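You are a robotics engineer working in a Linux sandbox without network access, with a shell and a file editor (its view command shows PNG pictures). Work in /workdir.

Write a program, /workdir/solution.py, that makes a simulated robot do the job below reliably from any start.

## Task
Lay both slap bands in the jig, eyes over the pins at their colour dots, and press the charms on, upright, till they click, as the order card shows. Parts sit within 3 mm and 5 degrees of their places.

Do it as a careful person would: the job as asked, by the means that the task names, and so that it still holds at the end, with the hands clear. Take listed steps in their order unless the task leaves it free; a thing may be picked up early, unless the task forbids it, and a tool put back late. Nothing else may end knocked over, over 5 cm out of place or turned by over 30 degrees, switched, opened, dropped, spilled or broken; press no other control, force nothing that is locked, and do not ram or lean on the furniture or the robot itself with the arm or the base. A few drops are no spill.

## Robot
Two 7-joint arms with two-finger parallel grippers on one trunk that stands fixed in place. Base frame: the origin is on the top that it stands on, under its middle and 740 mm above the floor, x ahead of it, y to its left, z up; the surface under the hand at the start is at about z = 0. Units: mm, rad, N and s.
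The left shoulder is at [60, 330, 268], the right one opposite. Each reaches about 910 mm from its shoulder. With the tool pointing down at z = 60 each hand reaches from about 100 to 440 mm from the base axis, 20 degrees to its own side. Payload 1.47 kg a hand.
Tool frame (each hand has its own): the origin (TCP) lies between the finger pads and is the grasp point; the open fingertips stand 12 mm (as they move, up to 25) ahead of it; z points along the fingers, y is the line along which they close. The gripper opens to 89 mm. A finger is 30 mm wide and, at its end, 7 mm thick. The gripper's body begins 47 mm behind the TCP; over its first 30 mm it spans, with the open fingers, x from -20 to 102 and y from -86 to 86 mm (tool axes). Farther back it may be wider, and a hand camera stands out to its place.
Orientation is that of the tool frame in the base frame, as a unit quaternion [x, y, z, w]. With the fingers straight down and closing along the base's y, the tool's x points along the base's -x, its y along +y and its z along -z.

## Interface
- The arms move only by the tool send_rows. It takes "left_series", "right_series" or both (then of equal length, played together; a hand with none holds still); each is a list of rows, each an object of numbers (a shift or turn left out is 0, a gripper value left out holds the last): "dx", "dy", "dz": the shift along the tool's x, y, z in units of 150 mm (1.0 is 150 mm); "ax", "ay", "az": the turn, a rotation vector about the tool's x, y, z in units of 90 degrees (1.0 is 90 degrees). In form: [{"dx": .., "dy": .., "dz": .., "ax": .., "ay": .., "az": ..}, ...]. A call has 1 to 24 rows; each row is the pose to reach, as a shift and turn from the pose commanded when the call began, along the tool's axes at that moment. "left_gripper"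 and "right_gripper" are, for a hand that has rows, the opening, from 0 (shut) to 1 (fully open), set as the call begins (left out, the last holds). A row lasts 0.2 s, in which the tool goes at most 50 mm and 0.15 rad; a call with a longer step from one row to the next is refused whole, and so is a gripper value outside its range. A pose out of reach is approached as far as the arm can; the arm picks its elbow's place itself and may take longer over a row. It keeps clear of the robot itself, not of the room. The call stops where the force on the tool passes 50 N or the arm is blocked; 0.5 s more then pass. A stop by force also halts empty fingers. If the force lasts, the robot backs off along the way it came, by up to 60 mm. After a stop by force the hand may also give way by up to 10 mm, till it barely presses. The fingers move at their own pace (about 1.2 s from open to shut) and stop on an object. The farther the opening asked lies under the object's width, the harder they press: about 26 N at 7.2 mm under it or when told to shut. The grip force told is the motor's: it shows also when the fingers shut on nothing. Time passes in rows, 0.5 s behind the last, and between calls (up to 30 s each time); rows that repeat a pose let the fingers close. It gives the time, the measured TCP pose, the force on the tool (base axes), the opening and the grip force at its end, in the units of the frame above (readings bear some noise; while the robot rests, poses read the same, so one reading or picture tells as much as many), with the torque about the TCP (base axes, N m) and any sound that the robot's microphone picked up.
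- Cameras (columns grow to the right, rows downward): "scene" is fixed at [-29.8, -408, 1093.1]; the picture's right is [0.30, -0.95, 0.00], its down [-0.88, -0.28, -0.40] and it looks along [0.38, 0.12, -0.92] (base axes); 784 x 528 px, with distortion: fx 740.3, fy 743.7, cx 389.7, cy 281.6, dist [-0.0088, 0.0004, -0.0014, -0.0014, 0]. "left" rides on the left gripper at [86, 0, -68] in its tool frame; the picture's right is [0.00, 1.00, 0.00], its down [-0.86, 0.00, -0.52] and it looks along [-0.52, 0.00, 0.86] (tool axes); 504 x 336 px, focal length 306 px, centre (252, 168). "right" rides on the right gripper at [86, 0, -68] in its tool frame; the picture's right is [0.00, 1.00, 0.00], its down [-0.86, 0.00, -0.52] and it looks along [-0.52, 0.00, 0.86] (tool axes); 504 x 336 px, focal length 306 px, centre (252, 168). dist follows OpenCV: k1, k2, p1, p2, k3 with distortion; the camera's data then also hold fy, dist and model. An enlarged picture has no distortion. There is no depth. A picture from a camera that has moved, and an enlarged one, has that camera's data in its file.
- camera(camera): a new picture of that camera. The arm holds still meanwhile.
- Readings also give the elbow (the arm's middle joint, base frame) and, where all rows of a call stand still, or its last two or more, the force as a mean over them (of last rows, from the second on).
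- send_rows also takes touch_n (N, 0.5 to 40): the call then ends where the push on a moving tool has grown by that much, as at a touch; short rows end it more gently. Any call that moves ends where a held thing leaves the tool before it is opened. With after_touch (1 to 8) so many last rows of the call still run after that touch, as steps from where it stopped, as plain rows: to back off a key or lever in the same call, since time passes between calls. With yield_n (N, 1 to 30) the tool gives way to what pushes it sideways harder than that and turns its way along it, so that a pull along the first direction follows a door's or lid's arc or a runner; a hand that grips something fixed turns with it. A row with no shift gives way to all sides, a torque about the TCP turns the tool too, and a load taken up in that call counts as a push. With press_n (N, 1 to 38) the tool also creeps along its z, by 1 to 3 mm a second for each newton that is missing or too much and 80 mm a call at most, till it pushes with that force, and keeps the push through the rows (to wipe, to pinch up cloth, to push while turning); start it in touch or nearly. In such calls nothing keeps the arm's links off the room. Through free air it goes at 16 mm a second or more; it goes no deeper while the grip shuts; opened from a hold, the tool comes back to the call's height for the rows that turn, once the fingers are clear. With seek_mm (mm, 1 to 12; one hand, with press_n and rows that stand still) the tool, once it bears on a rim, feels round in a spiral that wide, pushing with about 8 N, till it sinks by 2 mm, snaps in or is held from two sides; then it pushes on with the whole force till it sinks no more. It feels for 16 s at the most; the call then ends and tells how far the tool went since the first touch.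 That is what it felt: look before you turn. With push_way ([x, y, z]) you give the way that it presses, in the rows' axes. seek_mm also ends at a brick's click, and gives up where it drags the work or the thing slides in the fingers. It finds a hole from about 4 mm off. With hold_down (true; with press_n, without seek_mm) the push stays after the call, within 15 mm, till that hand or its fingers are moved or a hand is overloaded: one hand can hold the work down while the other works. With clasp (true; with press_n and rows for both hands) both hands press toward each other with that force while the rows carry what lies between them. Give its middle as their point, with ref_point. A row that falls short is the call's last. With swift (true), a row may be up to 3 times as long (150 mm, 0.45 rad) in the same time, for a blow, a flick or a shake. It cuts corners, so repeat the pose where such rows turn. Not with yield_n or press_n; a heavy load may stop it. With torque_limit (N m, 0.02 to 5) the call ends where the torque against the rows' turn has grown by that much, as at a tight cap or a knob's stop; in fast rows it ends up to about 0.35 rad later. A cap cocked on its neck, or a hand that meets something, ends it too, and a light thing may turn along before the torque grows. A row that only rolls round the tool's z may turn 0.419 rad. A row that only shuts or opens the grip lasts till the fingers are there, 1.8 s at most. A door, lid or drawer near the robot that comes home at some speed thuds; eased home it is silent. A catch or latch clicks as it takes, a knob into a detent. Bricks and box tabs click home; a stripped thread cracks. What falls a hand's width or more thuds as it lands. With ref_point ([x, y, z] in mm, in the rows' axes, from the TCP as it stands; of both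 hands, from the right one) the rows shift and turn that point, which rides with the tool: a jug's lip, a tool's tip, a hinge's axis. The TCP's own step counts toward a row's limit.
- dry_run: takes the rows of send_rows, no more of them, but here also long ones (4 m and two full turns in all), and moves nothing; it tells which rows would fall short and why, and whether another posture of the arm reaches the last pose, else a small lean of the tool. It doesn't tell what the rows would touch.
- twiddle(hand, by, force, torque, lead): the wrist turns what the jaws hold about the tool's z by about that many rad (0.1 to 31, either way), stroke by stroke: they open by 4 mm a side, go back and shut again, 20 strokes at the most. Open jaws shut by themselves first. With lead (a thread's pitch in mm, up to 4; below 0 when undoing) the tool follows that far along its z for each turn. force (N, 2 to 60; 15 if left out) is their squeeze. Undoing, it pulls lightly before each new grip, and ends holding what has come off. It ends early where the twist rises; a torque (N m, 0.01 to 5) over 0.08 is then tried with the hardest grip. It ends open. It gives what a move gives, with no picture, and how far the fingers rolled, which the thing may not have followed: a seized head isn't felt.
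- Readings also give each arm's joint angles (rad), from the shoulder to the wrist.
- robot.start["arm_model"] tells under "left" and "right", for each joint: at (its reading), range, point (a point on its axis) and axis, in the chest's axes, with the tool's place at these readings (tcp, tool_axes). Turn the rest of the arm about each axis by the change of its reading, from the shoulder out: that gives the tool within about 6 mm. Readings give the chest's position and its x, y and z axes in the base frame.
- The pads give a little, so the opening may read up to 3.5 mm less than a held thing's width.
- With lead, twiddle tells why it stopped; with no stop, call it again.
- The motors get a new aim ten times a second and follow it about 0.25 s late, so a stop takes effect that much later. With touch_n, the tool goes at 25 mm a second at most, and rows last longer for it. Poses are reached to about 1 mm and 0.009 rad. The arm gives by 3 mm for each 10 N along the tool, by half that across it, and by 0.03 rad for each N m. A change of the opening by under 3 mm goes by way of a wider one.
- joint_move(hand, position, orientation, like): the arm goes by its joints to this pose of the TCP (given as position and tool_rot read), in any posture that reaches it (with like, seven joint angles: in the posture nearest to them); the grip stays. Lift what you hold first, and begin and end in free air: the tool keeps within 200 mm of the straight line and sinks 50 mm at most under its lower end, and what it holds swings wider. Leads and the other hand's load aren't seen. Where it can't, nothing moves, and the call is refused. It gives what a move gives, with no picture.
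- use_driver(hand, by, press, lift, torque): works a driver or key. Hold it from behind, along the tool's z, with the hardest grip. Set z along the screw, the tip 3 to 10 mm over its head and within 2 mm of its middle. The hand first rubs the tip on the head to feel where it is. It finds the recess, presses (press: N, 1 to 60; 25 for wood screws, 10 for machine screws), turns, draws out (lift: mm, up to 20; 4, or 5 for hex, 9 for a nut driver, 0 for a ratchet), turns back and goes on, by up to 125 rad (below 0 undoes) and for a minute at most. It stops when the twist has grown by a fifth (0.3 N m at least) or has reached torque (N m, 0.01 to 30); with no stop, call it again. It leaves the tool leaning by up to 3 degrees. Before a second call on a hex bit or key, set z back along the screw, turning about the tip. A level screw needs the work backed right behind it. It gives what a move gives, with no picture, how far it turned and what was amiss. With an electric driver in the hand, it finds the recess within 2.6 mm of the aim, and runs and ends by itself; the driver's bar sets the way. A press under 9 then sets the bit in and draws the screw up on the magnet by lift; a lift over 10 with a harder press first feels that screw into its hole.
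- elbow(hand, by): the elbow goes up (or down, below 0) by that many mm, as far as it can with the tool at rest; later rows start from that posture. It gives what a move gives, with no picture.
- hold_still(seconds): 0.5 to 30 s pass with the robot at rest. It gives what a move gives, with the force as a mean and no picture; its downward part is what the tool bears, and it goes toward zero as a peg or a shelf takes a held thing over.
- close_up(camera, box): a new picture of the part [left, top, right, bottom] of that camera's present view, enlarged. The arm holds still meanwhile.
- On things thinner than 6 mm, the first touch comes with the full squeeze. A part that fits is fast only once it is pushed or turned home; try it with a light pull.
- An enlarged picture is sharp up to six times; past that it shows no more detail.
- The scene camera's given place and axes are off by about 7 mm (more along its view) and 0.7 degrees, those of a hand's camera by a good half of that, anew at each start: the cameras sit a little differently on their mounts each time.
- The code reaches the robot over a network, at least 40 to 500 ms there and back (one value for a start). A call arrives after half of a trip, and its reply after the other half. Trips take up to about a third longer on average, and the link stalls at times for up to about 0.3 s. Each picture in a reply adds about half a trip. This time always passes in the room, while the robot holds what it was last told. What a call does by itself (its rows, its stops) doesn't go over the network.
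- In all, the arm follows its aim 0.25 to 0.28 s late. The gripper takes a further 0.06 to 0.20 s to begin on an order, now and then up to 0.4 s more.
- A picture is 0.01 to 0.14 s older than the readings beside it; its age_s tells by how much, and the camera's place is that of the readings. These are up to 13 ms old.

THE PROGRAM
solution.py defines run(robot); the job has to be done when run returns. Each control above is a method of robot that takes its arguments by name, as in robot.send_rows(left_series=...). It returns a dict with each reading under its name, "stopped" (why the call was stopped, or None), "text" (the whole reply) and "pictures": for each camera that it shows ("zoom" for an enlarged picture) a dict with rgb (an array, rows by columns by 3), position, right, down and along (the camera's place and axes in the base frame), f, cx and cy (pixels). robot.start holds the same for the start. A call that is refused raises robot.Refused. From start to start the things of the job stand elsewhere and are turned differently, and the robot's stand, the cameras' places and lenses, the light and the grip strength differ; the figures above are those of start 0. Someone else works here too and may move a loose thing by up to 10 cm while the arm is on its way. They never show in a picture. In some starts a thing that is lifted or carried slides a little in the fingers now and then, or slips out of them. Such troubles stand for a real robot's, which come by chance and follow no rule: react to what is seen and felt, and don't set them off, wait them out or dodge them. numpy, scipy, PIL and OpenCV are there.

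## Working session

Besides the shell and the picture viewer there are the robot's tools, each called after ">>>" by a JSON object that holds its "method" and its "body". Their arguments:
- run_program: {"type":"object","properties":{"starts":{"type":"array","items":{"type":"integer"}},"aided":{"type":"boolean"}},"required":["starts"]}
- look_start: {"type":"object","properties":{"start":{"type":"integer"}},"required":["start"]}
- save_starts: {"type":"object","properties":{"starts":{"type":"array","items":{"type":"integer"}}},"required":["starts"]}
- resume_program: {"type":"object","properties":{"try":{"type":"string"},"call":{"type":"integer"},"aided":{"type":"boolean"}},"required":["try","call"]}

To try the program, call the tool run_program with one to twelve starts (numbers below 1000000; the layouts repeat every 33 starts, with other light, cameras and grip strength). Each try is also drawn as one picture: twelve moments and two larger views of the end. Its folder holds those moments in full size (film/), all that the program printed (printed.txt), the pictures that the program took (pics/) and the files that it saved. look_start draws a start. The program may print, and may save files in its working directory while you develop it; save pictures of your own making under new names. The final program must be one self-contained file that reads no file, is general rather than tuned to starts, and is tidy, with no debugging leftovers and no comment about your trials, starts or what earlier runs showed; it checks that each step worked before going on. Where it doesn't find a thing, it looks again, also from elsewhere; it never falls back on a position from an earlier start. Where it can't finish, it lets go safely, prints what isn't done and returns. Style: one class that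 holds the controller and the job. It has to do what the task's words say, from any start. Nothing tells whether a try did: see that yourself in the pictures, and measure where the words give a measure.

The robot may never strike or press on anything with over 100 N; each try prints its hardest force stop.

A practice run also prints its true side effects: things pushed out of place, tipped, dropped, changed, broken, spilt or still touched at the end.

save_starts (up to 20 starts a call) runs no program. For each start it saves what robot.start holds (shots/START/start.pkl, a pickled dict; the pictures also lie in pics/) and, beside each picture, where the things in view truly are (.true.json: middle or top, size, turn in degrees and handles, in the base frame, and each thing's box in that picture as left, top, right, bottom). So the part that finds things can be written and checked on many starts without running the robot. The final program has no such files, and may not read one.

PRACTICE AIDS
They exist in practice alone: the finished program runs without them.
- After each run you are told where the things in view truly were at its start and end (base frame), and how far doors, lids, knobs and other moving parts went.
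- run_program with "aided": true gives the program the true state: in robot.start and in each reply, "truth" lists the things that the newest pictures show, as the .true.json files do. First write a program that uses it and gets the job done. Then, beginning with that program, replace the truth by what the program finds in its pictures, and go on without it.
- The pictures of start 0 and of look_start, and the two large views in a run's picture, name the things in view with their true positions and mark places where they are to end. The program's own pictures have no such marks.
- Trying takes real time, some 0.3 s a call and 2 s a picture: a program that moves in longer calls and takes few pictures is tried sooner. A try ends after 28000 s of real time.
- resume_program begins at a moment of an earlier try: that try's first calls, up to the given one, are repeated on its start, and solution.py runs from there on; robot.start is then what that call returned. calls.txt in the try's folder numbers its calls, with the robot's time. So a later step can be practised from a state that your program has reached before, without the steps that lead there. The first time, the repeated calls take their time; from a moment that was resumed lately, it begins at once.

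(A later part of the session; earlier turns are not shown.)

```bash
cd /workdir; ls; wc -l src/*; cat dev/build.sh; cat src/a_head.py
```

```text
dev
pics
plot_layouts.py
runs
shots
solution.py
src
src_v1
start0
v
  121 src/a_head.py
  151 src/b_vision.py
  110 src/c_survey.py
  103 src/d_card.py
  124 src/e_charm.py
  234 src/f_ctrl.py
  168 src/g_find.py
  370 src/h_job.py
 1381 total
#!/bin/bash
cd /workdir; cat src/[a-h]_*.py > solution.py
[ "$1" = final ] || cat dev/tail.py >> solution.py
python3 -c "import ast;ast.parse(open('solution.py').read())" && wc -l solution.py
"""Lays two slap bands in their jig and presses charms onto them as the order card shows.

Everything is found with the two hand cameras. Lengths are in mm, angles in rad, poses are 4 x 4
matrices in the base frame. The x axis of the jig and of a band runs from the eye to the far end;
the y axis of a charm points to the top of its sign. The origin of each lies in its top face.
"""
from itertools import combinations, product
from types import SimpleNamespace as Thing

import cv2
import numpy as np
from numpy import radians as rad
from numpy.linalg import inv, norm
from scipy import ndimage
from scipy.spatial.transform import Rotation

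SIDE = {'left': 1, 'right': -1}
PICTURE = np.array([504, 336])

JIG_TOP = 20.0
LANES = (36.0, -36.0)
EYE_X = -104.0
STUDS_X = -76.0 + 28.0 * np.arange(7)
DOTS = np.array([[-128.0, y, 0.0] for y in LANES])
GUIDES = np.array([[108.0, y + side * 16.8, 2.5] for y in LANES for side in (1, -1)])
BAND_THICK, BAND_WIDTH, REST_TOP = 3.0, 25.0, 16.0
CHARM_THICK, CHARM_WIDTH, BOARD_TOP = 10.0, 20.0, 7.0


# ---------------------------------------------------------------- geometry

def wrap(angle, period=2 * np.pi):
    return (angle + period / 2) % period - period / 2


def frame(shift=(0, 0, 0), turn=(0, 0, 0)):
    pose = np.eye(4)
    pose[:3, :3] = Rotation.from_rotvec(turn).as_matrix()
    pose[:3, 3] = shift
    return pose


def level(place, yaw):
    return frame(place, (0, 0, yaw))


def tool(place, yaw, pitch=0.0):
    """A tool that points down, with its camera on the side that yaw names."""
    return level(place, yaw) @ frame(turn=(np.pi, 0, 0)) @ frame(turn=(0, pitch, 0))


def heading(pose):
    return np.arctan2(pose[1, 0], pose[0, 0])


def tilt(pose):
    return np.arccos(np.clip(pose[2, 2], -1, 1))


def turn_between(a, b):
    return Rotation.from_matrix(a[:3, :3].T @ b[:3, :3]).as_rotvec()


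def carry(pose, points):
    return np.asarray(points, float) @ pose[:3, :3].T + pose[:3, 3]


def raised(pose, by):
    return frame((0, 0, by)) @ pose


def lattice(xs, ys, zs):
    return np.array(list(product(xs, ys, zs)), float)


def ring(x, y, z, radius, angles=np.arange(0, 360, 10)):
    a = rad(angles)
    return np.c_[x + radius * np.cos(a), y + radius * np.sin(a), np.full(len(a), z)]


def tip_reach(opening):
    """How far the fingertips stand ahead of the TCP."""
    return np.sqrt(55.0 ** 2 - ((opening - 18.0) / 2) ** 2) - 29.6


def finger_corners(opening, side):
    """A convex body around one finger, in tool axes."""
    inner, tip = opening / 2, tip_reach(opening)
    return np.vstack([lattice((-15, 15), (side * inner, side * (inner + thick)), [tip - back])
                      for back, thick in ((0, 7), (28, 15), (62, 34))])


# ---------------------------------------------------------------- shapes of the parts

def outline(points, hole=False, convex=True, weight=1.0, crease=False):
    """An outline where the thing's own colour ends or, for a crease, where the colour changes at all."""
    return Thing(points=np.asarray(points, float), sign=-1 if hole else 1, convex=convex, weight=weight, crease=crease)


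def band_corners():
    quarter = np.arange(0, 91, 15)
    corners = ((1, 1, 8.5, 0), (-1, 1, 6.0, 90), (-1, -1, 6.0, 180), (1, -1, 8.5, 270))
    return np.vstack([ring(sx * (115 - r), sy * (BAND_WIDTH / 2 - r), z, r, a + quarter)
                      for sx, sy, r, a in corners for z in (-0.3, 0.3 - BAND_THICK)])


def stud_outline(x):
    return outline(np.vstack([ring(x, 0, 3.6, 2.75), ring(x, 0, 5.0, 1.6)]), hole=True)


JIG = Thing(body=lattice(np.arange(-120, 121, 16), (-66, -8, 8, 66), [0]),
            parts=[outline(lattice((-139.7, 139.7), (-74.7, 74.7), (-0.5, -19.5)), weight=0.4)]
            + [outline(ring(*dot, 6.0), hole=True) for dot in DOTS]
            + [outline(guide + lattice((-3.9, 3.9), (-3.5, 3.5), (-2.5, 2.3)), hole=True) for guide in GUIDES])
BAND = Thing(body=lattice(np.arange(-90, 107, 7), (-7, 7), [0]),
             parts=[outline(band_corners()), outline(ring(EYE_X, 0, -1.5, 3.0), hole=True)]
             + [stud_outline(x) for x in STUDS_X])
RIM = Thing(body=ring(0, 0, 0, 8.3),
            parts=[outline(np.vstack([ring(0, 0, z, r, np.arange(0, 360, 5)) for z, r in ((0, 9), (-1, 10), (-9.4, 10))]),
                           crease=True),
                   outline(ring(0, 0, 0, 9, np.arange(0, 360, 5)), weight=0.5, crease=True)])
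```

```bash
cd /workdir; cat src/f_ctrl.py
```

```text
# ---------------------------------------------------------------- the robot and the job

OPEN, CHARM_OPENING, BAND_OPENING = 89.0, 32.0, 42.0
HOVER, HIGH = 100.0, 340.0
REACH, ROLL = (205.0, 695.0), rad(165)
BAND_LOAD = lattice(np.linspace(-115, 115, 13), (-12.5, 12.5), [-BAND_THICK])
ATTEMPTS = 5


def hand_corners(opening):
    """Points on the outside of the hand and its camera, in tool axes."""
    wide = 42 + opening / 2
    return np.vstack([finger_corners(opening, 1), finger_corners(opening, -1),
                      lattice((-20, 20), np.linspace(-wide, wide, 5), (-47, -77)),
                      lattice((60, 102), (-45, 0, 45), (-47, -77)),
                      lattice((-75, 0, 60, 110), (-55, 0, 55), (-110, -160, -210))])


def underfoot(pose, opening, obstacles, margin=1.5):
    """How many of the obstacle points (x, y, top) the fingertips would come down on."""
    flat = np.abs(carry(inv(level(pose[:3, 3], heading(pose))), obstacles)[:, :2])
    return int(((flat[:, 0] < 15 + margin) & (np.abs(flat[:, 1] - (opening + 34) / 4) < (opening - 6) / 4 + margin)
                & (obstacles[:, 2] > pose[2, 3] - tip_reach(opening) - 0.5)).sum())


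def disc_points(place, top):
    return np.vstack([ring(place[0], place[1], top, radius, np.arange(0, 360, 15)) for radius in (5, 10)])


class Bracelets:
    """Drives both arms through the job. A step that fails raises RuntimeError and is taken up anew."""

    def __init__(self, robot):
        self.robot, self.now = robot, robot.start
        self.base = {hand: np.array(robot.start['arm_model'][hand]['point'][0][:2]) for hand in SIDE}
        self.seat = {hand: np.eye(4) for hand in SIDE}
        self.mount = {hand: inv(self.pose(hand)) @ make_view(robot.start['pictures'][hand], np.eye(4)).told
                      for hand in SIDE}
        self.aim = {hand: self.pose(hand) for hand in SIDE}
        self.hand, self.held, self.snapped = 'left', None, False
        self.jig = self.card = self.table = self.room = None
        self.table_colour, self.calibrated = {}, set()
        self.lanes = [Thing(y=y, colour=None, band=None, done=False, failures=0) for y in LANES]
        self.slots, self.designs, self.charms, self.views = [], [], [], []
        self.spots, self.surveys = np.empty((0, 3)), 0

    # ------------------------------------------------------------ moving

    def pose(self, hand=None):
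        hand = hand or self.hand
        return frame(self.now[hand + '_position'], Rotation.from_quat(self.now[hand + '_tool_rot']).as_rotvec())

    def opening(self, hand=None):
        return self.now[(hand or self.hand) + '_width']

    def bearing(self, hand, pose):
        return np.arctan2(*(pose[:2, 3] - self.base[hand])[::-1])

    def roll(self, hand, pose):
        """The tool's yaw against the arm's own direction; the wrist cannot turn through half a circle."""
        return wrap(np.arctan2(pose[0, 1], -pose[1, 1]) - self.bearing(hand, pose))

    def free(self, poses, opening, load=None):
        """Whether the hand and its load keep off the card and the robot's stands in all these poses."""
        corners = hand_corners(opening) if load is None else np.vstack([hand_corners(opening), load])
        points = np.vstack([carry(pose, corners) for pose in poses])
        stands = [(base, 68) for base in self.base.values()] + [((0, 0), 42)]
        if any(((norm(points[:, :2] - place, axis=1) < radius) & (points[:, 2] < 330)).any() for place, radius in stands):
            return False
        if self.card is None:
            return True
        local = carry(inv(self.card), points)
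        beside = (local[:, 0] < CARD_FACE[0, 0] - 10) | (local[:, 0] > CARD_FACE[-1, 0] + 10)
        return bool((beside | (local[:, 2] > 10) | (points[:, 2] > carry(self.card, CARD_FACE)[:, 2].max() + 20)).all())

    def within(self, hand, pose, opening, load=None):
        """Whether this hand should be able to come down to the pose."""
        return (REACH[0] < norm(pose[:2, 3] - self.base[hand]) < REACH[1] and abs(self.roll(hand, pose)) < ROLL
                and self.free([raised(pose, by) for by in (0, 35, 70)], opening, load))

    def line(self, hand, start, goal, step=45.0):
        """Poses from start to goal, a row apart; they bend round the arm's stand and slow down at the end."""
        yaw = self.roll(hand, goal) - self.roll(hand, start) + self.bearing(hand, goal) - self.bearing(hand, start)
        lean = turn_between(level((0, 0, 0), yaw) @ start, goal)
        places = np.linspace(start[:3, 3], goal[:3, 3], 60)
        spokes = places[:, :2] - self.base[hand]
        radii = norm(spokes, axis=1)
        places[:, :2] += spokes * np.maximum(min(radii[0], radii[-1], 300) / radii - 1, 0)[:, None]
        run = np.r_[0, np.cumsum(norm(np.diff(places, axis=0), axis=1) + 1e-9)]
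        count = max(1, np.ceil(run[-1] / step), np.ceil((abs(yaw) + norm(lean)) / 0.145))
        poses = []
        for share in np.r_[np.arange(1, count), count - 0.35, count] / count:
            pose = level((0, 0, 0), yaw * share) @ start @ frame(turn=lean * share)
            pose[:3, 3] = [np.interp(share * run[-1], run, column) for column in places.T]
            poses.append(pose)
        return poses

    def route(self, hand, start, goal, opening, load=None):
        """A way up, across and to the goal that keeps hand and load off the room, or None."""
        def moved(pose, x=None, z=0.0):
            return frame((0 if x is None else x - pose[0, 3], 0, max(0.0, z - pose[2, 3]))) @ pose

        for z in (HOVER - 10, HIGH):
            first, last = moved(start, z=z), moved(goal, z=z)
            for vias in ([], [moved(first, 340)], [moved(last, 340)], [moved(first, 340), moved(last, 340)]):
                stops = [start, first, *vias, last, goal]
                legs = [self.line(hand, a, b) if np.abs(a - b).max() > 1e-6 else [] for a, b in zip(stops, stops[1:])]
                if self.free(sum(legs[1:], [goal]), opening, load):
                    return sum(legs, []) or [goal]
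        return None

    @staticmethod
    def rows(origin, poses):
        steps = [np.r_[carry(inv(origin), pose[:3, 3]) / 150, turn_between(origin, pose) / (np.pi / 2)] for pose in poses]
        return [dict(zip(('dx', 'dy', 'dz', 'ax', 'ay', 'az'), map(float, step))) for step in steps]

    def reachable(self, poses):
        """Asks the robot whether the working hand could follow these poses from where it is."""
        few = poses[::-1][::len(poses) // 24 + 1][::-1]
        try:
            reply = self.robot.dry_run(**{self.hand + '_series': self.rows(self.pose(), few)})
        except self.robot.Refused:
            return False
        return 'short' not in reply['text']

    def play(self, paths, opening=None, **options):
        """Sends each hand along its poses. Returns whether they ran to the end."""
        count = max(map(len, paths.values()))
        paths = {hand: [self.aim[hand]] + poses + poses[-1:] * (count - len(poses)) for hand, poses in paths.items()}
        for first in range(0, count, 24):
            call = {hand + '_series': self.rows(poses[first], poses[first + 1:first + 25]) for hand, poses in paths.items()}
            if opening is not None:
                call.update({hand + '_gripper': opening / OPEN for hand in paths})
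            self.now = self.robot.send_rows(**call, **options)
            self.snapped |= any('heard' in line and 'snap' in line for line in self.now['text'].splitlines())
            if self.now['stopped']:
                break
        for hand, poses in paths.items():
            self.follow(hand, poses[-1], unsure=self.now['stopped'] or 'press_n' in options)
        return not self.now['stopped'] and all(norm(self.pose(hand)[:3, 3] - poses[-1][:3, 3]) < 12 for hand, poses in paths.items())

    def follow(self, hand, goal, unsure):
        """Updates the pose about which the hand's landings scatter; short moves average the scatter out."""
        miss = carry(inv(goal), self.pose(hand)[:3, 3])
        share = 1.0 if unsure or norm(miss) > 3 else min(1.0, 0.4 + norm(goal[:3, 3] - self.aim[hand][:3, 3]) / 200)
        self.aim[hand] = goal @ frame(share * miss, share * turn_between(goal, self.pose(hand)))

    def move(self, goal, step=45.0, **options):
        return self.play({self.hand: self.line(self.hand, self.aim[self.hand], goal, step)}, **options)

    def grip(self, opening):
        self.play({self.hand: [self.aim[self.hand]]}, opening)

    def settle(self, goal, points, tolerance):
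        """Corrects the hand till these points of it (tool axes) stand over their places at the goal."""
        for _ in range(3):
            if norm((carry(self.aim[self.hand], points) - carry(goal, points))[:, :2], axis=1).max() > tolerance:
                self.move(goal)

    def load(self):
        return carry(self.held.grasp, self.held.points) if self.held else None

    def travel(self, goal, opening=None):
        poses = self.route(self.hand, self.aim[self.hand], goal, opening or self.opening(), self.load())
        if poses is None or not self.reachable(poses):
            raise RuntimeError('no way to the next pose')
        if not self.play({self.hand: poses}, opening):
            raise RuntimeError(f"the move ended early: {self.now['stopped'] or 'out of reach'}")

    def can_travel(self, *goals, opening):
        """Whether the working hand can visit these poses in turn."""
        poses = [self.pose()]
        for goal in goals:
            leg = self.route(self.hand, poses[-1], goal, opening)
            if leg is None:
                return False
            poses += leg
        return self.reachable(poses[1:])

    def park(self, hand):
        goal = tool((110, SIDE[hand] * 720, 300), SIDE[hand] * rad(60))
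        if norm(self.pose(hand)[:3, 3] - goal[:3, 3]) > 20:
            poses = self.route(hand, self.aim[hand], goal, self.opening(hand))
            if poses is None or not self.play({hand: poses}):
                raise RuntimeError(f'the {hand} hand could not be parked')

    def use(self, hand):
        """Makes this the working hand and parks the other."""
        self.hand = hand
        self.park(next(other for other in SIDE if other != hand))

    # ------------------------------------------------------------ looking

    def look(self, point=None, zoom=1.0, hand=None):
        """A picture of a hand's camera, enlarged about a point, with the fingers left out."""
        hand = hand or self.hand
        box = np.r_[0, 0, PICTURE]
        if point is not None:
            whole = self.robot.start['pictures'][hand]
            seen = carry(inv(self.pose(hand) @ self.mount[hand] @ self.seat[hand]), point)
            half = PICTURE / 2 / zoom
            middle = np.clip(seen[:2] / max(seen[2], 1) * whole['f'] + (whole['cx'], whole['cy']), half, PICTURE - half)
            box = np.round(np.r_[middle - half, middle + half])
        reply = self.robot.close_up(camera=hand, box=[int(edge) for edge in box])
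        view = make_view(reply['pictures']['zoom'], self.seat[hand])
        view.hand = hand
        for side in (1, -1):
            hide(view, carry(self.pose(hand), finger_corners(self.opening(hand), side)), 1.0 if hand in self.calibrated else 5.0)
        return view

    def camera_at(self, hand, place, yaw, pitch):
        pose = tool((0, 0, 0), yaw, pitch)
        return frame(place - carry(pose, self.mount[hand][:3, 3])) @ pose

    def aimed(self, hand, point, distance, yaw, pitch=0.0):
        """The tool pose that shows a point at this distance, above the fingers in the picture."""
        way = carry(tool((0, 0, 0), yaw, pitch), (-np.sin(rad(24)), 0, np.cos(rad(24))))
        return self.camera_at(hand, point - distance * way, yaw, pitch)

    def look_down_on(self, point, distance, yaws=None):
        """Brings a camera over a point, the working hand's if it can."""
        for hand in sorted(SIDE, key=lambda h: h != self.hand)[:1 if self.held else 2]:
            ahead = self.bearing(hand, frame(point))
            now = self.roll(hand, self.pose(hand))
            for yaw in sorted(ahead + rad(np.arange(-150, 151, 30)) if yaws is None else yaws,
                              key=lambda y: abs(wrap(y - ahead) - now)):
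                goal = self.aimed(hand, point, distance, yaw, rad(15))
                if self.within(hand, goal, OPEN):
                    self.use(hand)
                    if self.can_travel(goal, opening=OPEN):
                        return self.travel(goal, OPEN)
        raise RuntimeError('no camera can be brought there')
```

```bash
cd /workdir; cat src/g_find.py
```

```text
    # ------------------------------------------------------------ finding

    def survey(self, for_charms=False):
        """Looks over the whole table with both cameras, each time from somewhat other places."""
        x, shift = ((385, 0), (430, 90), (330, 45), (470, 140))[self.surveys % 4]
        self.surveys += 1
        self.views = []
        self.play({hand: self.line(hand, self.aim[hand], raised(self.aim[hand], max(0.0, HIGH - self.aim[hand][2, 3])))
                   for hand in SIDE})
        if for_charms:
            self.charms, self.spots = [], np.empty((0, 3))
        for y in (660 + shift / 3, 400 + shift, 140 + shift, 140)[:4 if shift else 3]:
            goals = {hand: self.camera_at(hand, (x, side * y, 440), -side * np.pi / 2, rad(24)) for hand, side in SIDE.items()}
            for _ in range(2):
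                if self.play({hand: self.line(hand, self.aim[hand], goal) for hand, goal in goals.items()}, OPEN):
                    break
            for hand in SIDE:
                self.views.append(self.look(hand=hand))
                if for_charms:
                    self.scan(self.views[-1])
        if self.table_colour:
            self.map_table()

    def map_table(self):
        """Maps the table's extent and how far each place on it is from anything that lies there."""
        bare = mosaic(self.views, [bare_table(view, self.table_colour[view.hand]) for view in self.views], 0.0) > 0.5
        labels, _ = ndimage.label(ndimage.binary_opening(bare, iterations=3))
        sizes = np.bincount(labels.ravel())
        sizes[0] = 0
        ours = np.isin(labels, [label for label in np.nonzero(sizes > 1000)[0]
                                if norm(MAP[labels == label] - self.jig[:2, 3], axis=1).min() < 250])
        if ours.any():
            self.table = cv2.fillConvexPoly(np.zeros(ours.shape, np.uint8), cv2.convexHull(cv2.findNonZero(ours.astype(np.uint8))), 1)
            self.room = ndimage.distance_transform_edt(ours) * MAP_STEP

    def find_jig(self):
        for _ in range(3):
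            self.survey()
            found = locate_jig(self.views)
            if found and found.score > 0.45:
                self.jig = level((*found.pose[:2, 3], JIG_TOP), heading(found.pose))
                self.look_down_on(self.jig[:3, 3], 400)
                view = self.look()
                found = fit([view], JIG, self.jig, (9, 9, 5, .4, .4, 3), (10, 7, 4, 3, 2))
                if found.score > 0.45 and found.seen[1:3].all():
                    for lane, dot in zip(self.lanes, DOTS):
                        lane.colour = colour_at([view], carry(found.pose, ring(*dot, 2.0)))
                    self.jig = level((*found.pose[:2, 3], JIG_TOP), heading(found.pose))
                    return
        self.jig = None
        raise RuntimeError('the jig was not found')

    def calibrate(self, hand):
        """Finds how this hand's camera truly sits, from views of the jig all round."""
        self.use(hand)
        views, ahead = [], self.bearing(hand, self.jig)
        rounds = ((-125, 0), (-60, 22), (0, 0), (60, -10), (125, 20)), ((95, 0), (30, 15), (-30, -10), (-95, 15))
        for stations in rounds:
            for roll, pitch in stations:
                goal = self.aimed(hand, self.jig[:3, 3], 310, ahead + rad(roll), rad(pitch))
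                if self.free([goal], OPEN) and abs(self.roll(hand, goal)) < ROLL and self.can_travel(goal, opening=OPEN):
                    self.travel(goal, OPEN)
                    views.append(self.look())
            if len(views) >= 4:
                break
        found = fit(views, JIG, self.jig, (10, 10, .7, .05, .05, 3), (10, 8, 6, 4, 3, 2, 1.5, 1), calibrate=True)
        if len(views) < 2 or found.score < 0.5:
            self.jig = None
            raise RuntimeError('the jig was not where it had been seen')
        self.seat[hand] = found.seat
        self.jig = level((*found.pose[:2, 3], JIG_TOP), heading(found.pose))
        self.table_colour[hand] = colour_at(views, carry(self.jig, ring(0, 0, -JIG_TOP, 1) * (190, 130, 1)))
        self.calibrated.add(hand)
        for view in self.views:
            view.eye = view.told @ self.seat[view.hand]

    def read_card(self):
        """Finds the card and takes from it the sign for each stud."""
        middle = card_guess(self.views, [lane.colour for lane in self.lanes])
        for aside, back in ((0, 350), (70, 380), (-70, 380), (0, 420), (140, 330), (-140, 330)):
            place = np.r_[middle + (-back, aside), 380]
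            for hand in sorted(SIDE, key=lambda h: abs(norm(place[:2] - self.base[h]) - 350)):
                goal = self.camera_at(hand, place, np.pi - np.arctan2(aside, back), -rad(31))
                self.use(hand)
                if abs(self.roll(hand, goal)) < rad(172) and self.can_travel(goal, opening=OPEN):
                    self.travel(goal, OPEN)
                    if self.read_discs():
                        return
                    break
        raise RuntimeError('the order card could not be read')

    def read_discs(self):
        view = self.look()
        found = locate_card(view, [lane.colour for lane in self.lanes])
        if found is None:
            return False
        self.card, rows = found
        designs, slots = [], []
        for lane, row in zip(self.lanes, rows):
            for x, place in zip(STUDS_X, row):
                disc = self.card @ frame(place)
                design = read_design(self.look(disc[:3, 3], 5.0), disc)
                if design is None:
                    return False
                known = [d for d in designs if overlap(d.mask, design.mask) > 0.82 and same_colours(d.contrast, design.contrast)]
                designs += [] if known else [design]
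                slots.append(Thing(lane=lane, x=x, design=(known or [design])[0], done=False, failures=0))
        self.designs, self.slots = designs, slots
        return True

    def find_band(self, lane):
        for attempt in range(3):
            if attempt:
                self.survey()
            for view in self.views:
                hide(view, carry(self.card, CARD_FACE), 8)
            for guess in band_guesses(self.views, lane.colour)[:2]:
                for _ in range(2):
                    self.look_down_on(guess[:3, 3], 300)
                    view = self.look()
                    hide(view, carry(self.card, CARD_FACE), 8)
                    found = locate_band(view, lane.colour)
                    if found and found.score > 0.5 and np.count_nonzero(found.seen) > 6:
                        lane.band = found.pose
                        return
                    guess = (band_guesses([view], lane.colour) + [guess])[0]
        raise RuntimeError('a band was not found')

    def scan(self, view, near=None):
        """Enlarges each spot of this view that may be a charm and notes the charms of the order."""
        hide(view, carry(self.card, CARD_FACE), 8)
        places, strengths = spots(view, CHARM_WIDTH, CHARM_THICK)
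        wanted = (on_map(self.table, places) > 0.5) & (strengths > (0.05 if self.surveys < 3 else 0.035))
        for base in self.base.values():
            wanted &= norm(places[:, :2] - base, axis=1) > 80
        if near is not None:
            wanted &= norm(places[:, :2] - near[:2], axis=1) < 170
        self.spots = np.vstack([self.spots, places[wanted & (strengths > 0.075)]])
        taken = [self.slot_pose(slot)[:3, 3] for slot in self.slots if slot.done]
        for index in np.nonzero(wanted)[0]:
            pixel, distance = project(view, places[index])
            known = [project(view, place)[0] for place in taken + [charm.pose[:3, 3] for charm in self.charms]]
            if not wanted[index] or any(norm(pixel - other) < 14 * view.f / distance for other in known):
                continue
            zoom = self.look(places[index], min(6.0, distance / 60), view.hand)
            whole = [visible(zoom, project(zoom, ring(*place, 16))[0]).all() for place in places]
            wanted &= ~np.array(whole)
            for charm in recognise(zoom, self.designs, distance):
                charm.pose[:3, 3] = ground(zoom, charm.pixel, size_up(zoom, charm).pose[2, 3].clip(10, 33))
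                if all(norm(charm.pose[:2, 3] - place[:2]) > 12 for place in taken + [c.pose[:3, 3] for c in self.charms]):
                    charm.clutter = self.clutter(zoom, charm.pose)
                    self.charms.append(charm)

    def clutter(self, view, pose):
        """Points round a charm where the view shows something else than the bare table."""
        points = lattice(*[np.arange(-36, 37, 2.0)] * 2, [0]) + (*pose[:2, 3], BOARD_TOP / 2)
        others = Thing(**{**vars(view), 'clear': view.clear.copy()})
        hide(others, carry(pose, RIM.parts[0].points), 2.5)
        pixels, _ = project(view, points)
        covered = ndimage.binary_opening(~bare_table(view, self.table_colour[view.hand]) & (others.clear > 0.5), iterations=2)
        return points[sample(covered.astype(np.float32), pixels) > 0.5] + (0, 0, BOARD_TOP / 2)

    def lane_pose(self, lane):
        return self.jig @ frame((0, lane.y, BAND_THICK))

    def slot_pose(self, slot):
        return self.lane_pose(slot.lane) @ frame((slot.x, 0, CHARM_THICK))
```

```bash
cd /workdir; cat src/h_job.py
```

```text
    # ------------------------------------------------------------ taking and leaving things

    def choose(self, plans, opening):
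        """The cheapest plan (hand, grasp, release) that the arm agrees to."""
        def cost(plan):
            rolls = [self.roll(plan.hand, pose) for pose in (self.pose(plan.hand), plan.grasp, plan.release)]
            return plan.cost + 0.25 * np.abs(np.diff(rolls)).sum() + 0.6 * (plan.hand != self.hand)

        for plan in sorted(plans, key=cost)[:12]:
            self.use(plan.hand)
            if self.can_travel(plan.grasp, plan.release, opening=opening):
                return plan
        return None

    def take(self, thing, points, grasp, opening, width):
        """Comes down on a thing, shuts the fingers on it and lifts it."""
        self.move(raised(grasp, 14), 30, opening=opening)
        self.settle(raised(grasp, 14), [(0, 0, 0)], 1.5)
        self.move(grasp, 7, touch_n=5.0)
        if abs(self.pose()[2, 3] - grasp[2, 3]) > 1.2 and not self.now['stopped']:
            self.move(grasp, 7, touch_n=5.0)
        if self.pose()[2, 3] - grasp[2, 3] > 2.5:
            raise RuntimeError('the fingers came down on something')
        self.grip(width - 8)
        self.held = Thing(grasp=inv(self.pose()) @ thing, points=points, width=width, opening=opening)
        self.held.grasp[1, 3] = 0
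        self.check_grip()

    def check_grip(self):
        if not -3.6 < self.opening() - self.held.width < 3:
            raise RuntimeError('the thing is not in the fingers')

    def let_go(self):
        self.grip(self.held.opening)
        self.held = None
        self.move(raised(self.pose(), 25), 15)

    def resting(self, held, place, yaw):
        """The tool pose that sets a held thing down on the table at this place."""
        pose = tool((*place, 0), yaw)
        below = carry(pose @ held.grasp, held.points)[:, 2].min()
        return raised(pose, max(0.5 - below, tip_reach(held.width) + 0.5))

    def free_places(self, held, hand, near):
        """Tool poses that set a held thing down on bare table, those near this point first."""
        places = MAP[::10, ::10].reshape(-1, 2)
        places = places[on_map(self.room, places) > 38]
        others = np.reshape([charm.pose[:2, 3] for charm in self.charms], (-1, 2))
        for place in places[np.argsort(norm(places - near[:2], axis=1))]:
            if (norm(others - place, axis=1) < 50).any():
                continue
            for roll in rad([0, 45, -45, 90, -90, 135, -135]):
                pose = self.resting(held, place, self.bearing(hand, frame((*place, 0))) + roll)
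                load = carry(held.grasp, held.points)
                if self.within(hand, pose, held.opening, load) and on_map(self.room, carry(pose, load)).min() > 10:
                    yield pose

    def set_down(self, release):
        """Puts the held thing on the table and returns where it was left."""
        self.travel(raised(release, HOVER - release[2, 3]))
        self.check_grip()
        self.move(raised(release, 20), 30)
        self.move(raised(release, -0.5), 7, touch_n=3.0)
        if self.pose()[2, 3] - release[2, 3] > 6:
            self.room = np.minimum(self.room, norm(MAP - release[:2, 3], axis=2))
            raise RuntimeError('the place was not free')
        left = self.pose() @ self.held.grasp
        self.let_go()
        return left

    def recover(self):
        """Leaves both hands empty and off the work after a step has failed."""
        for _ in range(3):
            try:
                if self.held and self.opening() < self.held.width - 6 and self.opening() > self.held.width - 10:
                    self.held = None
                if self.held:
                    release = next(self.free_places(self.held, self.hand, self.pose()[:3, 3]), None)
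                    if release is not None:
                        self.set_down(release)
                if not self.held:
                    self.move(raised(self.pose(), max(0.0, HOVER - self.pose()[2, 3])))
                    return
            except (RuntimeError, self.robot.Refused) as trouble:
                print('While recovering:', trouble)
        if self.held:
            self.move(raised(self.pose(), -self.pose()[2, 3]), 10, touch_n=3.0)
            self.let_go()

    # ------------------------------------------------------------ bands

    def band_grasps(self, band):
        """Ways to hold a band by its edges; each is the tool pose in the band's frame, with a cost."""
        below = np.clip(band[2, 3] - BAND_THICK - 0.3, 0, 3.0)
        for x, yaw in product((0, -20, 20, -42, 42, -94), (0, np.pi)):
            if below < 1 or abs(abs(x) - 68) > 23:
                yield tool((x, 0, tip_reach(BAND_WIDTH) - BAND_THICK - below), yaw), abs(x) / 60 + (x * np.cos(yaw) > 0) * 0.3

    def band_plans(self, band, lane, hands=SIDE):
        flat = level(band[:3, 3], heading(band))
        for hand, (hold, cost) in product(hands, self.band_grasps(band)):
            plan = Thing(hand=hand, hold=hold, cost=cost, grasp=flat @ hold, release=self.lane_pose(lane) @ hold)
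            if all(self.within(hand, pose, BAND_OPENING) for pose in (plan.grasp, plan.release)):
                yield plan

    def lay_band(self, lane):
        self.find_band(lane)
        if self.band_lies_right(lane, lane.band):
            return
        plan = self.choose(self.band_plans(lane.band, lane), BAND_OPENING)
        if plan is None:
            raise RuntimeError('no hand reaches both the band and its lane')
        self.travel(raised(plan.grasp, 80), BAND_OPENING)
        found = fit([self.look()], BAND, lane.band, (3, 3, 2, .5, .5, 1.5), (5, 3, 2, 1, 0.7))
        if found.score < 0.5:
            raise RuntimeError('the band is no longer where it was seen')
        grasp = level(found.pose[:3, 3], heading(found.pose)) @ plan.hold
        self.take(found.pose, BAND_LOAD, grasp, BAND_OPENING, BAND_WIDTH)
        for _ in range(3):
            if self.seat_band(lane):
                break
        else:
            raise RuntimeError('the band did not go down over its pin')
        self.let_go()
        if not self.band_lies_right(lane, self.lane_pose(lane)):
            raise RuntimeError('the band does not lie in its lane')

    def seat_band(self, lane):
        """Measures the held band and the jig, then lowers the eye over the pin."""
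        views = []
        for ahead in (-10, 90):
            above = raised(self.lane_pose(lane), 75) @ inv(self.held.grasp)
            aside = -np.sign(lane.y) * 36
            self.travel(frame(self.jig[:3, 1] * aside + above[:3, 0] * (ahead - self.held.grasp[0, 3] * -1) * 0.6) @ above)
            views.append(self.look())
            self.check_grip()
        guesses = [self.pose() @ self.held.grasp @ frame((slid, 0, 0)) for slid in (0, -6, 6, -12, 12)]
        band = max((fit(views[-1:], BAND, guess, (3, 1.5, 2, 2, 2, 2), (4, 2.5, 1.5, 1, .7)) for guess in guesses),
                   key=lambda result: result.score)
        if band.score < 0.5:
            raise RuntimeError('the band is not seen in the hand')
        self.held.grasp = inv(self.tool_of(views[-1])) @ band.pose
        for view in views:
            hide(view, carry(self.tool_of(view) @ self.held.grasp, BAND.parts[0].points), 1.5)
        jig = fit(views, JIG, self.jig, (3, 3, 1, .15, .15, 1), (5, 3, 2, 1, .7))
        if jig.score < 0.5:
            self.jig = None
            raise RuntimeError('the jig is no longer where it was seen')
        seated = jig.pose @ frame((0, lane.y, BAND_THICK)) @ inv(self.held.grasp)
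        ends = carry(self.held.grasp, [(EYE_X, 0, 0), (GUIDES[0, 0], 0, 0)])
        self.travel(raised(seated, HOVER - 10 - seated[2, 3]))
        self.move(raised(seated, 11), 15)
        self.settle(raised(seated, 11), ends, 0.45)
        self.move(raised(seated, 1), 3, touch_n=3.0)
        return (carry(self.pose(), ends) - carry(seated, ends))[:, 2].max() < 5.0

    def tool_of(self, view):
        return view.told @ inv(self.mount[view.hand])

    def band_lies_right(self, lane, guess):
        """Looks from two sides whether the band lies flat in its lane, with the eye on the pin."""
        if norm(guess[:3, 3] - self.lane_pose(lane)[:3, 3]) > 6:
            return False
        views = []
        for distance, turn in ((210, np.pi / 2), (210, -np.pi / 2)):
            self.look_down_on(guess[:3, 3], distance, heading(self.jig) + turn + rad([0, 25, -25, 50, -50]))
            views.append(self.look())
        misses = []
        jig = fit(views, JIG, self.jig, (3, 3, 1, .15, .15, 1), (5, 3, 2, 1, .7))
        band = fit(views, BAND, jig.pose @ frame((0, lane.y, BAND_THICK)), (3, 3, 3, 2, 2, 2), (5, 3, 2, 1, .7))
        misses = carry(inv(jig.pose) @ band.pose, [(EYE_X, 0, 0), (108, 0, 0)]) - [(x, lane.y, BAND_THICK) for x in (EYE_X, 108)]
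        print('misses', misses.round(2).tolist())
        lane.done = bool(min(jig.score, band.score) > 0.45 and np.abs(misses).max() < 1.6)
        return lane.done

    # ------------------------------------------------------------ charms

    def obstacles(self, charm):
        others = self.spots[norm(self.spots[:, :2] - charm.pose[:2, 3], axis=1) > 20]
        others = others[norm(others[:, :2] - charm.pose[:2, 3], axis=1) < 60]
        return np.vstack([charm.clutter] + [disc_points(place, BOARD_TOP + CHARM_THICK) for place in others])

    def charm_grasp(self, charm, yaw, offset):
        """The tool pose that takes a charm with this yaw, the charm this far off the pads' middle."""
        middle = carry(charm.pose, (0, 0, -CHARM_THICK / 2))
        tips = middle[2] - 2.0 if tilt(charm.pose) < LEANING else max(middle[2] - 2.0, BOARD_TOP + 1.5)
        return tool((*middle[:2], tips + tip_reach(CHARM_WIDTH)), yaw) @ frame((-offset, 0, 0))

    def charm_plans(self, charm, slot, hands=SIDE):
        """Ways to take a flat charm and press it on this stud, with the fingers across the band."""
        if tilt(charm.pose) > LEANING:
            return
        seat, near_charm = self.slot_pose(slot), self.obstacles(charm)
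        near_stud = np.vstack([disc_points(carry(seat, (x, 0, 0)), seat[2, 3]) for x in (-28, 28)]
                              + [carry(self.jig, guide + lattice((-4, 0, 4), (-3.5, 3.5), [6])) for guide in GUIDES])
        folds = np.arange(charm.design.folds) * 2 * np.pi / charm.design.folds
        for fold, flip, skew, offset in product(folds, (0, np.pi), rad([0, 10, -10]), (0, 6, -6)):
            grasp = self.charm_grasp(charm, heading(charm.pose) + fold + flip + skew, offset)
            release = seat @ inv(level(charm.pose[:3, 3], heading(charm.pose) + fold)) @ grasp
            if underfoot(grasp, CHARM_OPENING, near_charm) or underfoot(release, CHARM_OPENING, near_stud, 0.5):
                continue
            for hand in hands:
                if self.within(hand, grasp, CHARM_OPENING) and self.within(hand, release, CHARM_OPENING):
                    yield Thing(hand=hand, grasp=grasp, release=release, slot=slot,
                                cost=abs(skew) * 4 + abs(offset) / 8)

    def relay_plans(self, charm, slot):
        """Ways to bring a charm to a free place on the table from which it can be pressed on."""
        obstacles = self.obstacles(charm)
        if tilt(charm.pose) > LEANING:
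            yaws = np.arctan2(charm.pose[1, 2], charm.pose[0, 2]) + rad([0, 180, 10, 190, -10, 170])
        else:
            yaws = rad(np.arange(0, 360, 15))
        for hand in SIDE:
            grasps = [(underfoot(grasp, CHARM_OPENING, obstacles) + abs(offset) / 10 + 0.01 * index, grasp)
                      for index, yaw in enumerate(yaws) for offset in (0, 7, -7)
                      for grasp in [self.charm_grasp(charm, yaw, offset)] if self.within(hand, grasp, CHARM_OPENING)]
            for cost, grasp in sorted(grasps, key=lambda entry: entry[0])[:4]:
                held = Thing(grasp=inv(grasp) @ charm.pose, points=RIM.parts[0].points, width=CHARM_WIDTH, opening=CHARM_OPENING)
                for _, release in zip(range(400), self.free_places(held, hand, (self.jig[:3, 3] + (380, 0, 0)) / 2)):
                    left = release @ held.grasp
                    after = Thing(design=charm.design, pose=level((*left[:2, 3], CHARM_THICK), heading(left)), clutter=np.empty((0, 3)))
                    if any(plan.cost < 0.8 for plan in self.charm_plans(after, slot)):
                        yield Thing(hand=hand, grasp=grasp, release=release, slot=None, cost=cost)
                        break

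    def plan_charm(self, charm, slots):
        plans = [plan for slot in slots for plan in self.charm_plans(charm, slot)]
        plan = self.choose(plans, CHARM_OPENING) or self.choose(self.relay_plans(charm, slots[0]), CHARM_OPENING)
        if plan is None:
            raise RuntimeError('no hand can take this charm')
        return plan

    def measure_charm(self, design, point):
        """The charm of this design near a point under the hand, or None."""
        view = self.look(point, 3.0)
        found = [c for c in recognise(view, self.designs, project(view, point)[1]) if c.design is design]
        if not found:
            return None
        charm = size_up(view, min(found, key=lambda c: norm(c.pixel - project(view, point)[0])))
        charm.clutter = self.clutter(view, charm.pose)
        return charm

    def bring_charm(self, charm, slots):
        """Takes a charm to one of these studs, by way of a free place if need be."""
        for _ in range(6):
            plan = self.plan_charm(charm, slots)
            above = raised(plan.grasp, HOVER - plan.grasp[2, 3])
            if 'model' not in vars(charm) or norm(turn_between(self.pose(), above)) > 0.5 or norm(self.pose()[:3, 3] - above[:3, 3]) > 30:
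                self.travel(above, CHARM_OPENING)
                place, charm = charm.pose[:3, 3], self.measure_charm(charm.design, charm.pose[:3, 3])
                if charm is None:
                    return self.search(place)
                continue
            self.take(charm.pose, RIM.parts[0].points, plan.grasp, CHARM_OPENING, CHARM_WIDTH)
            self.spots = self.spots[norm(self.spots[:, :2] - charm.pose[:2, 3], axis=1) > 20]
            if plan.slot:
                return self.press_charm(charm, plan)
            left = self.set_down(plan.release)
            charm = Thing(design=charm.design, pose=level((*left[:2, 3], CHARM_THICK), heading(left)), clutter=np.empty((0, 3)))
        raise RuntimeError('the charm could not be brought into a good grasp')

    def search(self, place):
        """Looks for charms round a place where one was expected."""
        self.look_down_on(place, 340)
        self.scan(self.look(), place)

    def press_charm(self, charm, plan):
        slot = plan.slot
        seated = plan.release
        for attempt in range(3):
            self.travel(raised(seated, 48))
            self.check_grip()
            guess = self.pose() @ self.held.grasp
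            view = self.look(guess[:3, 3], 4.0)
            found = fit([view], charm.model, guess, (2, 1, 1.5, 1.5, 2, 2), (2.0, 1.2, 0.7, 0.5, 0.4))
            print('held', likeness(view, found.pose @ charm.printed, charm.design))
            self.held.grasp = inv(self.tool_of(view)) @ found.pose
            stud = self.slot_pose(slot)
            view = self.look(carry(stud, (0, 0, -10)) + 30 * self.pose()[:3, 0], 1.6)
            hide(view, carry(found.pose, RIM.parts[0].points))
            for other in self.slots:
                if other.done:
                    hide(view, carry(self.slot_pose(other), RIM.parts[0].points), 1.0)
            band = fit([view], BAND, self.lane_pose(slot.lane), (2, 2, 1, .2, .2, .7), (4, 2.5, 1.5, 1, .7))
            if band.score < 0.4:
                self.jig = None
                raise RuntimeError('the band is no longer where it was laid')
            stud = band.pose @ frame((slot.x, 0, CHARM_THICK))
            fold = 2 * np.pi / charm.design.folds
            turn = np.round(wrap(heading(found.pose) - heading(stud)) / fold) * fold
            seated = level(stud[:3, 3], heading(stud) + turn) @ inv(self.held.grasp)
            self.move(raised(seated, 8), 15)
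            self.settle(raised(seated, 8), [self.held.grasp[:3, 3]], 0.5)
            self.snapped = False
            self.move(raised(seated, -5), 3, touch_n=14.0)
            if not self.snapped:
                self.play({self.hand: [self.pose()] * 3}, press_n=20.0, seek_mm=3.0)
            if self.snapped:
                break
        else:
            raise RuntimeError('the charm did not click')
        self.let_go()
        self.move(raised(seated, 48))
        view = self.look(stud[:3, 3], 3.5)
        found = fit([view], charm.model, level(stud[:3, 3], heading(stud) + turn), (2, 2, 2, 1, 1, 4), (2.0, 1.2, 0.7, 0.5, 0.4))
        print('seated', carry(inv(stud), found.pose[:3, 3]).round(2), np.degrees(wrap(heading(found.pose) - heading(stud), fold)).round(1))
        slot.done = True

    def next_charm(self, slots):
        """Deals with one charm that the order still needs."""
        wanted = [(charm, [slot for slot in slots if slot.design is charm.design]) for charm in self.charms]
        wanted = [entry for entry in wanted if entry[1]]
        if not wanted:
            for slot in slots:
                slot.failures += 1
            return self.survey(for_charms=True)
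        charm, slots = min(wanted, key=lambda entry: (norm(entry[0].pose[:2, 3] - self.base[self.hand]) > REACH[1],
                                                      norm(entry[0].pose[:2, 3] - self.jig[:2, 3])))
        self.charms = [other for other in self.charms if other is not charm]
        try:
            self.bring_charm(charm, slots)
        except RuntimeError:
            for slot in slots:
                slot.failures += 1
            raise

    # ------------------------------------------------------------ the whole job

    def step(self):
        """Does the next thing that is missing. Returns False when nothing is left that can be done."""
        lanes = [lane for lane in self.lanes if not lane.done and lane.failures < ATTEMPTS]
        slots = [slot for slot in self.slots if slot.lane.done and not slot.done and slot.failures < ATTEMPTS]
        if self.jig is None:
            self.find_jig()
        elif not self.slots:
            self.read_card()
        elif len(self.calibrated) < 2:
            self.calibrate(min(set(SIDE) - self.calibrated, key=lambda hand: hand != self.hand))
        elif self.table is None:
            self.map_table()
        elif lanes:
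            lanes[0].failures += 1
            self.lay_band(lanes[0])
        elif slots:
            self.next_charm(slots)
        else:
            return False
        return True

    def run(self):
        setbacks = 0
        while setbacks < 8:
            try:
                if not self.step():
                    break
            except (RuntimeError, self.robot.Refused) as trouble:
                print('Setback:', trouble)
                setbacks += 1
                self.recover()
        for hand in SIDE:
            self.park(hand)
        missing = [f'band {index + 1}' for index, lane in enumerate(self.lanes) if not lane.done]
        missing += [f'charm {index % 7 + 1} of band {index // 7 + 1}' for index, slot in enumerate(self.slots) if not slot.done]
        print('Not done: ' + ', '.join(missing) if missing else 'Both bands are laid and all charms are on.')


def run(robot):
    Bracelets(robot).run()
```

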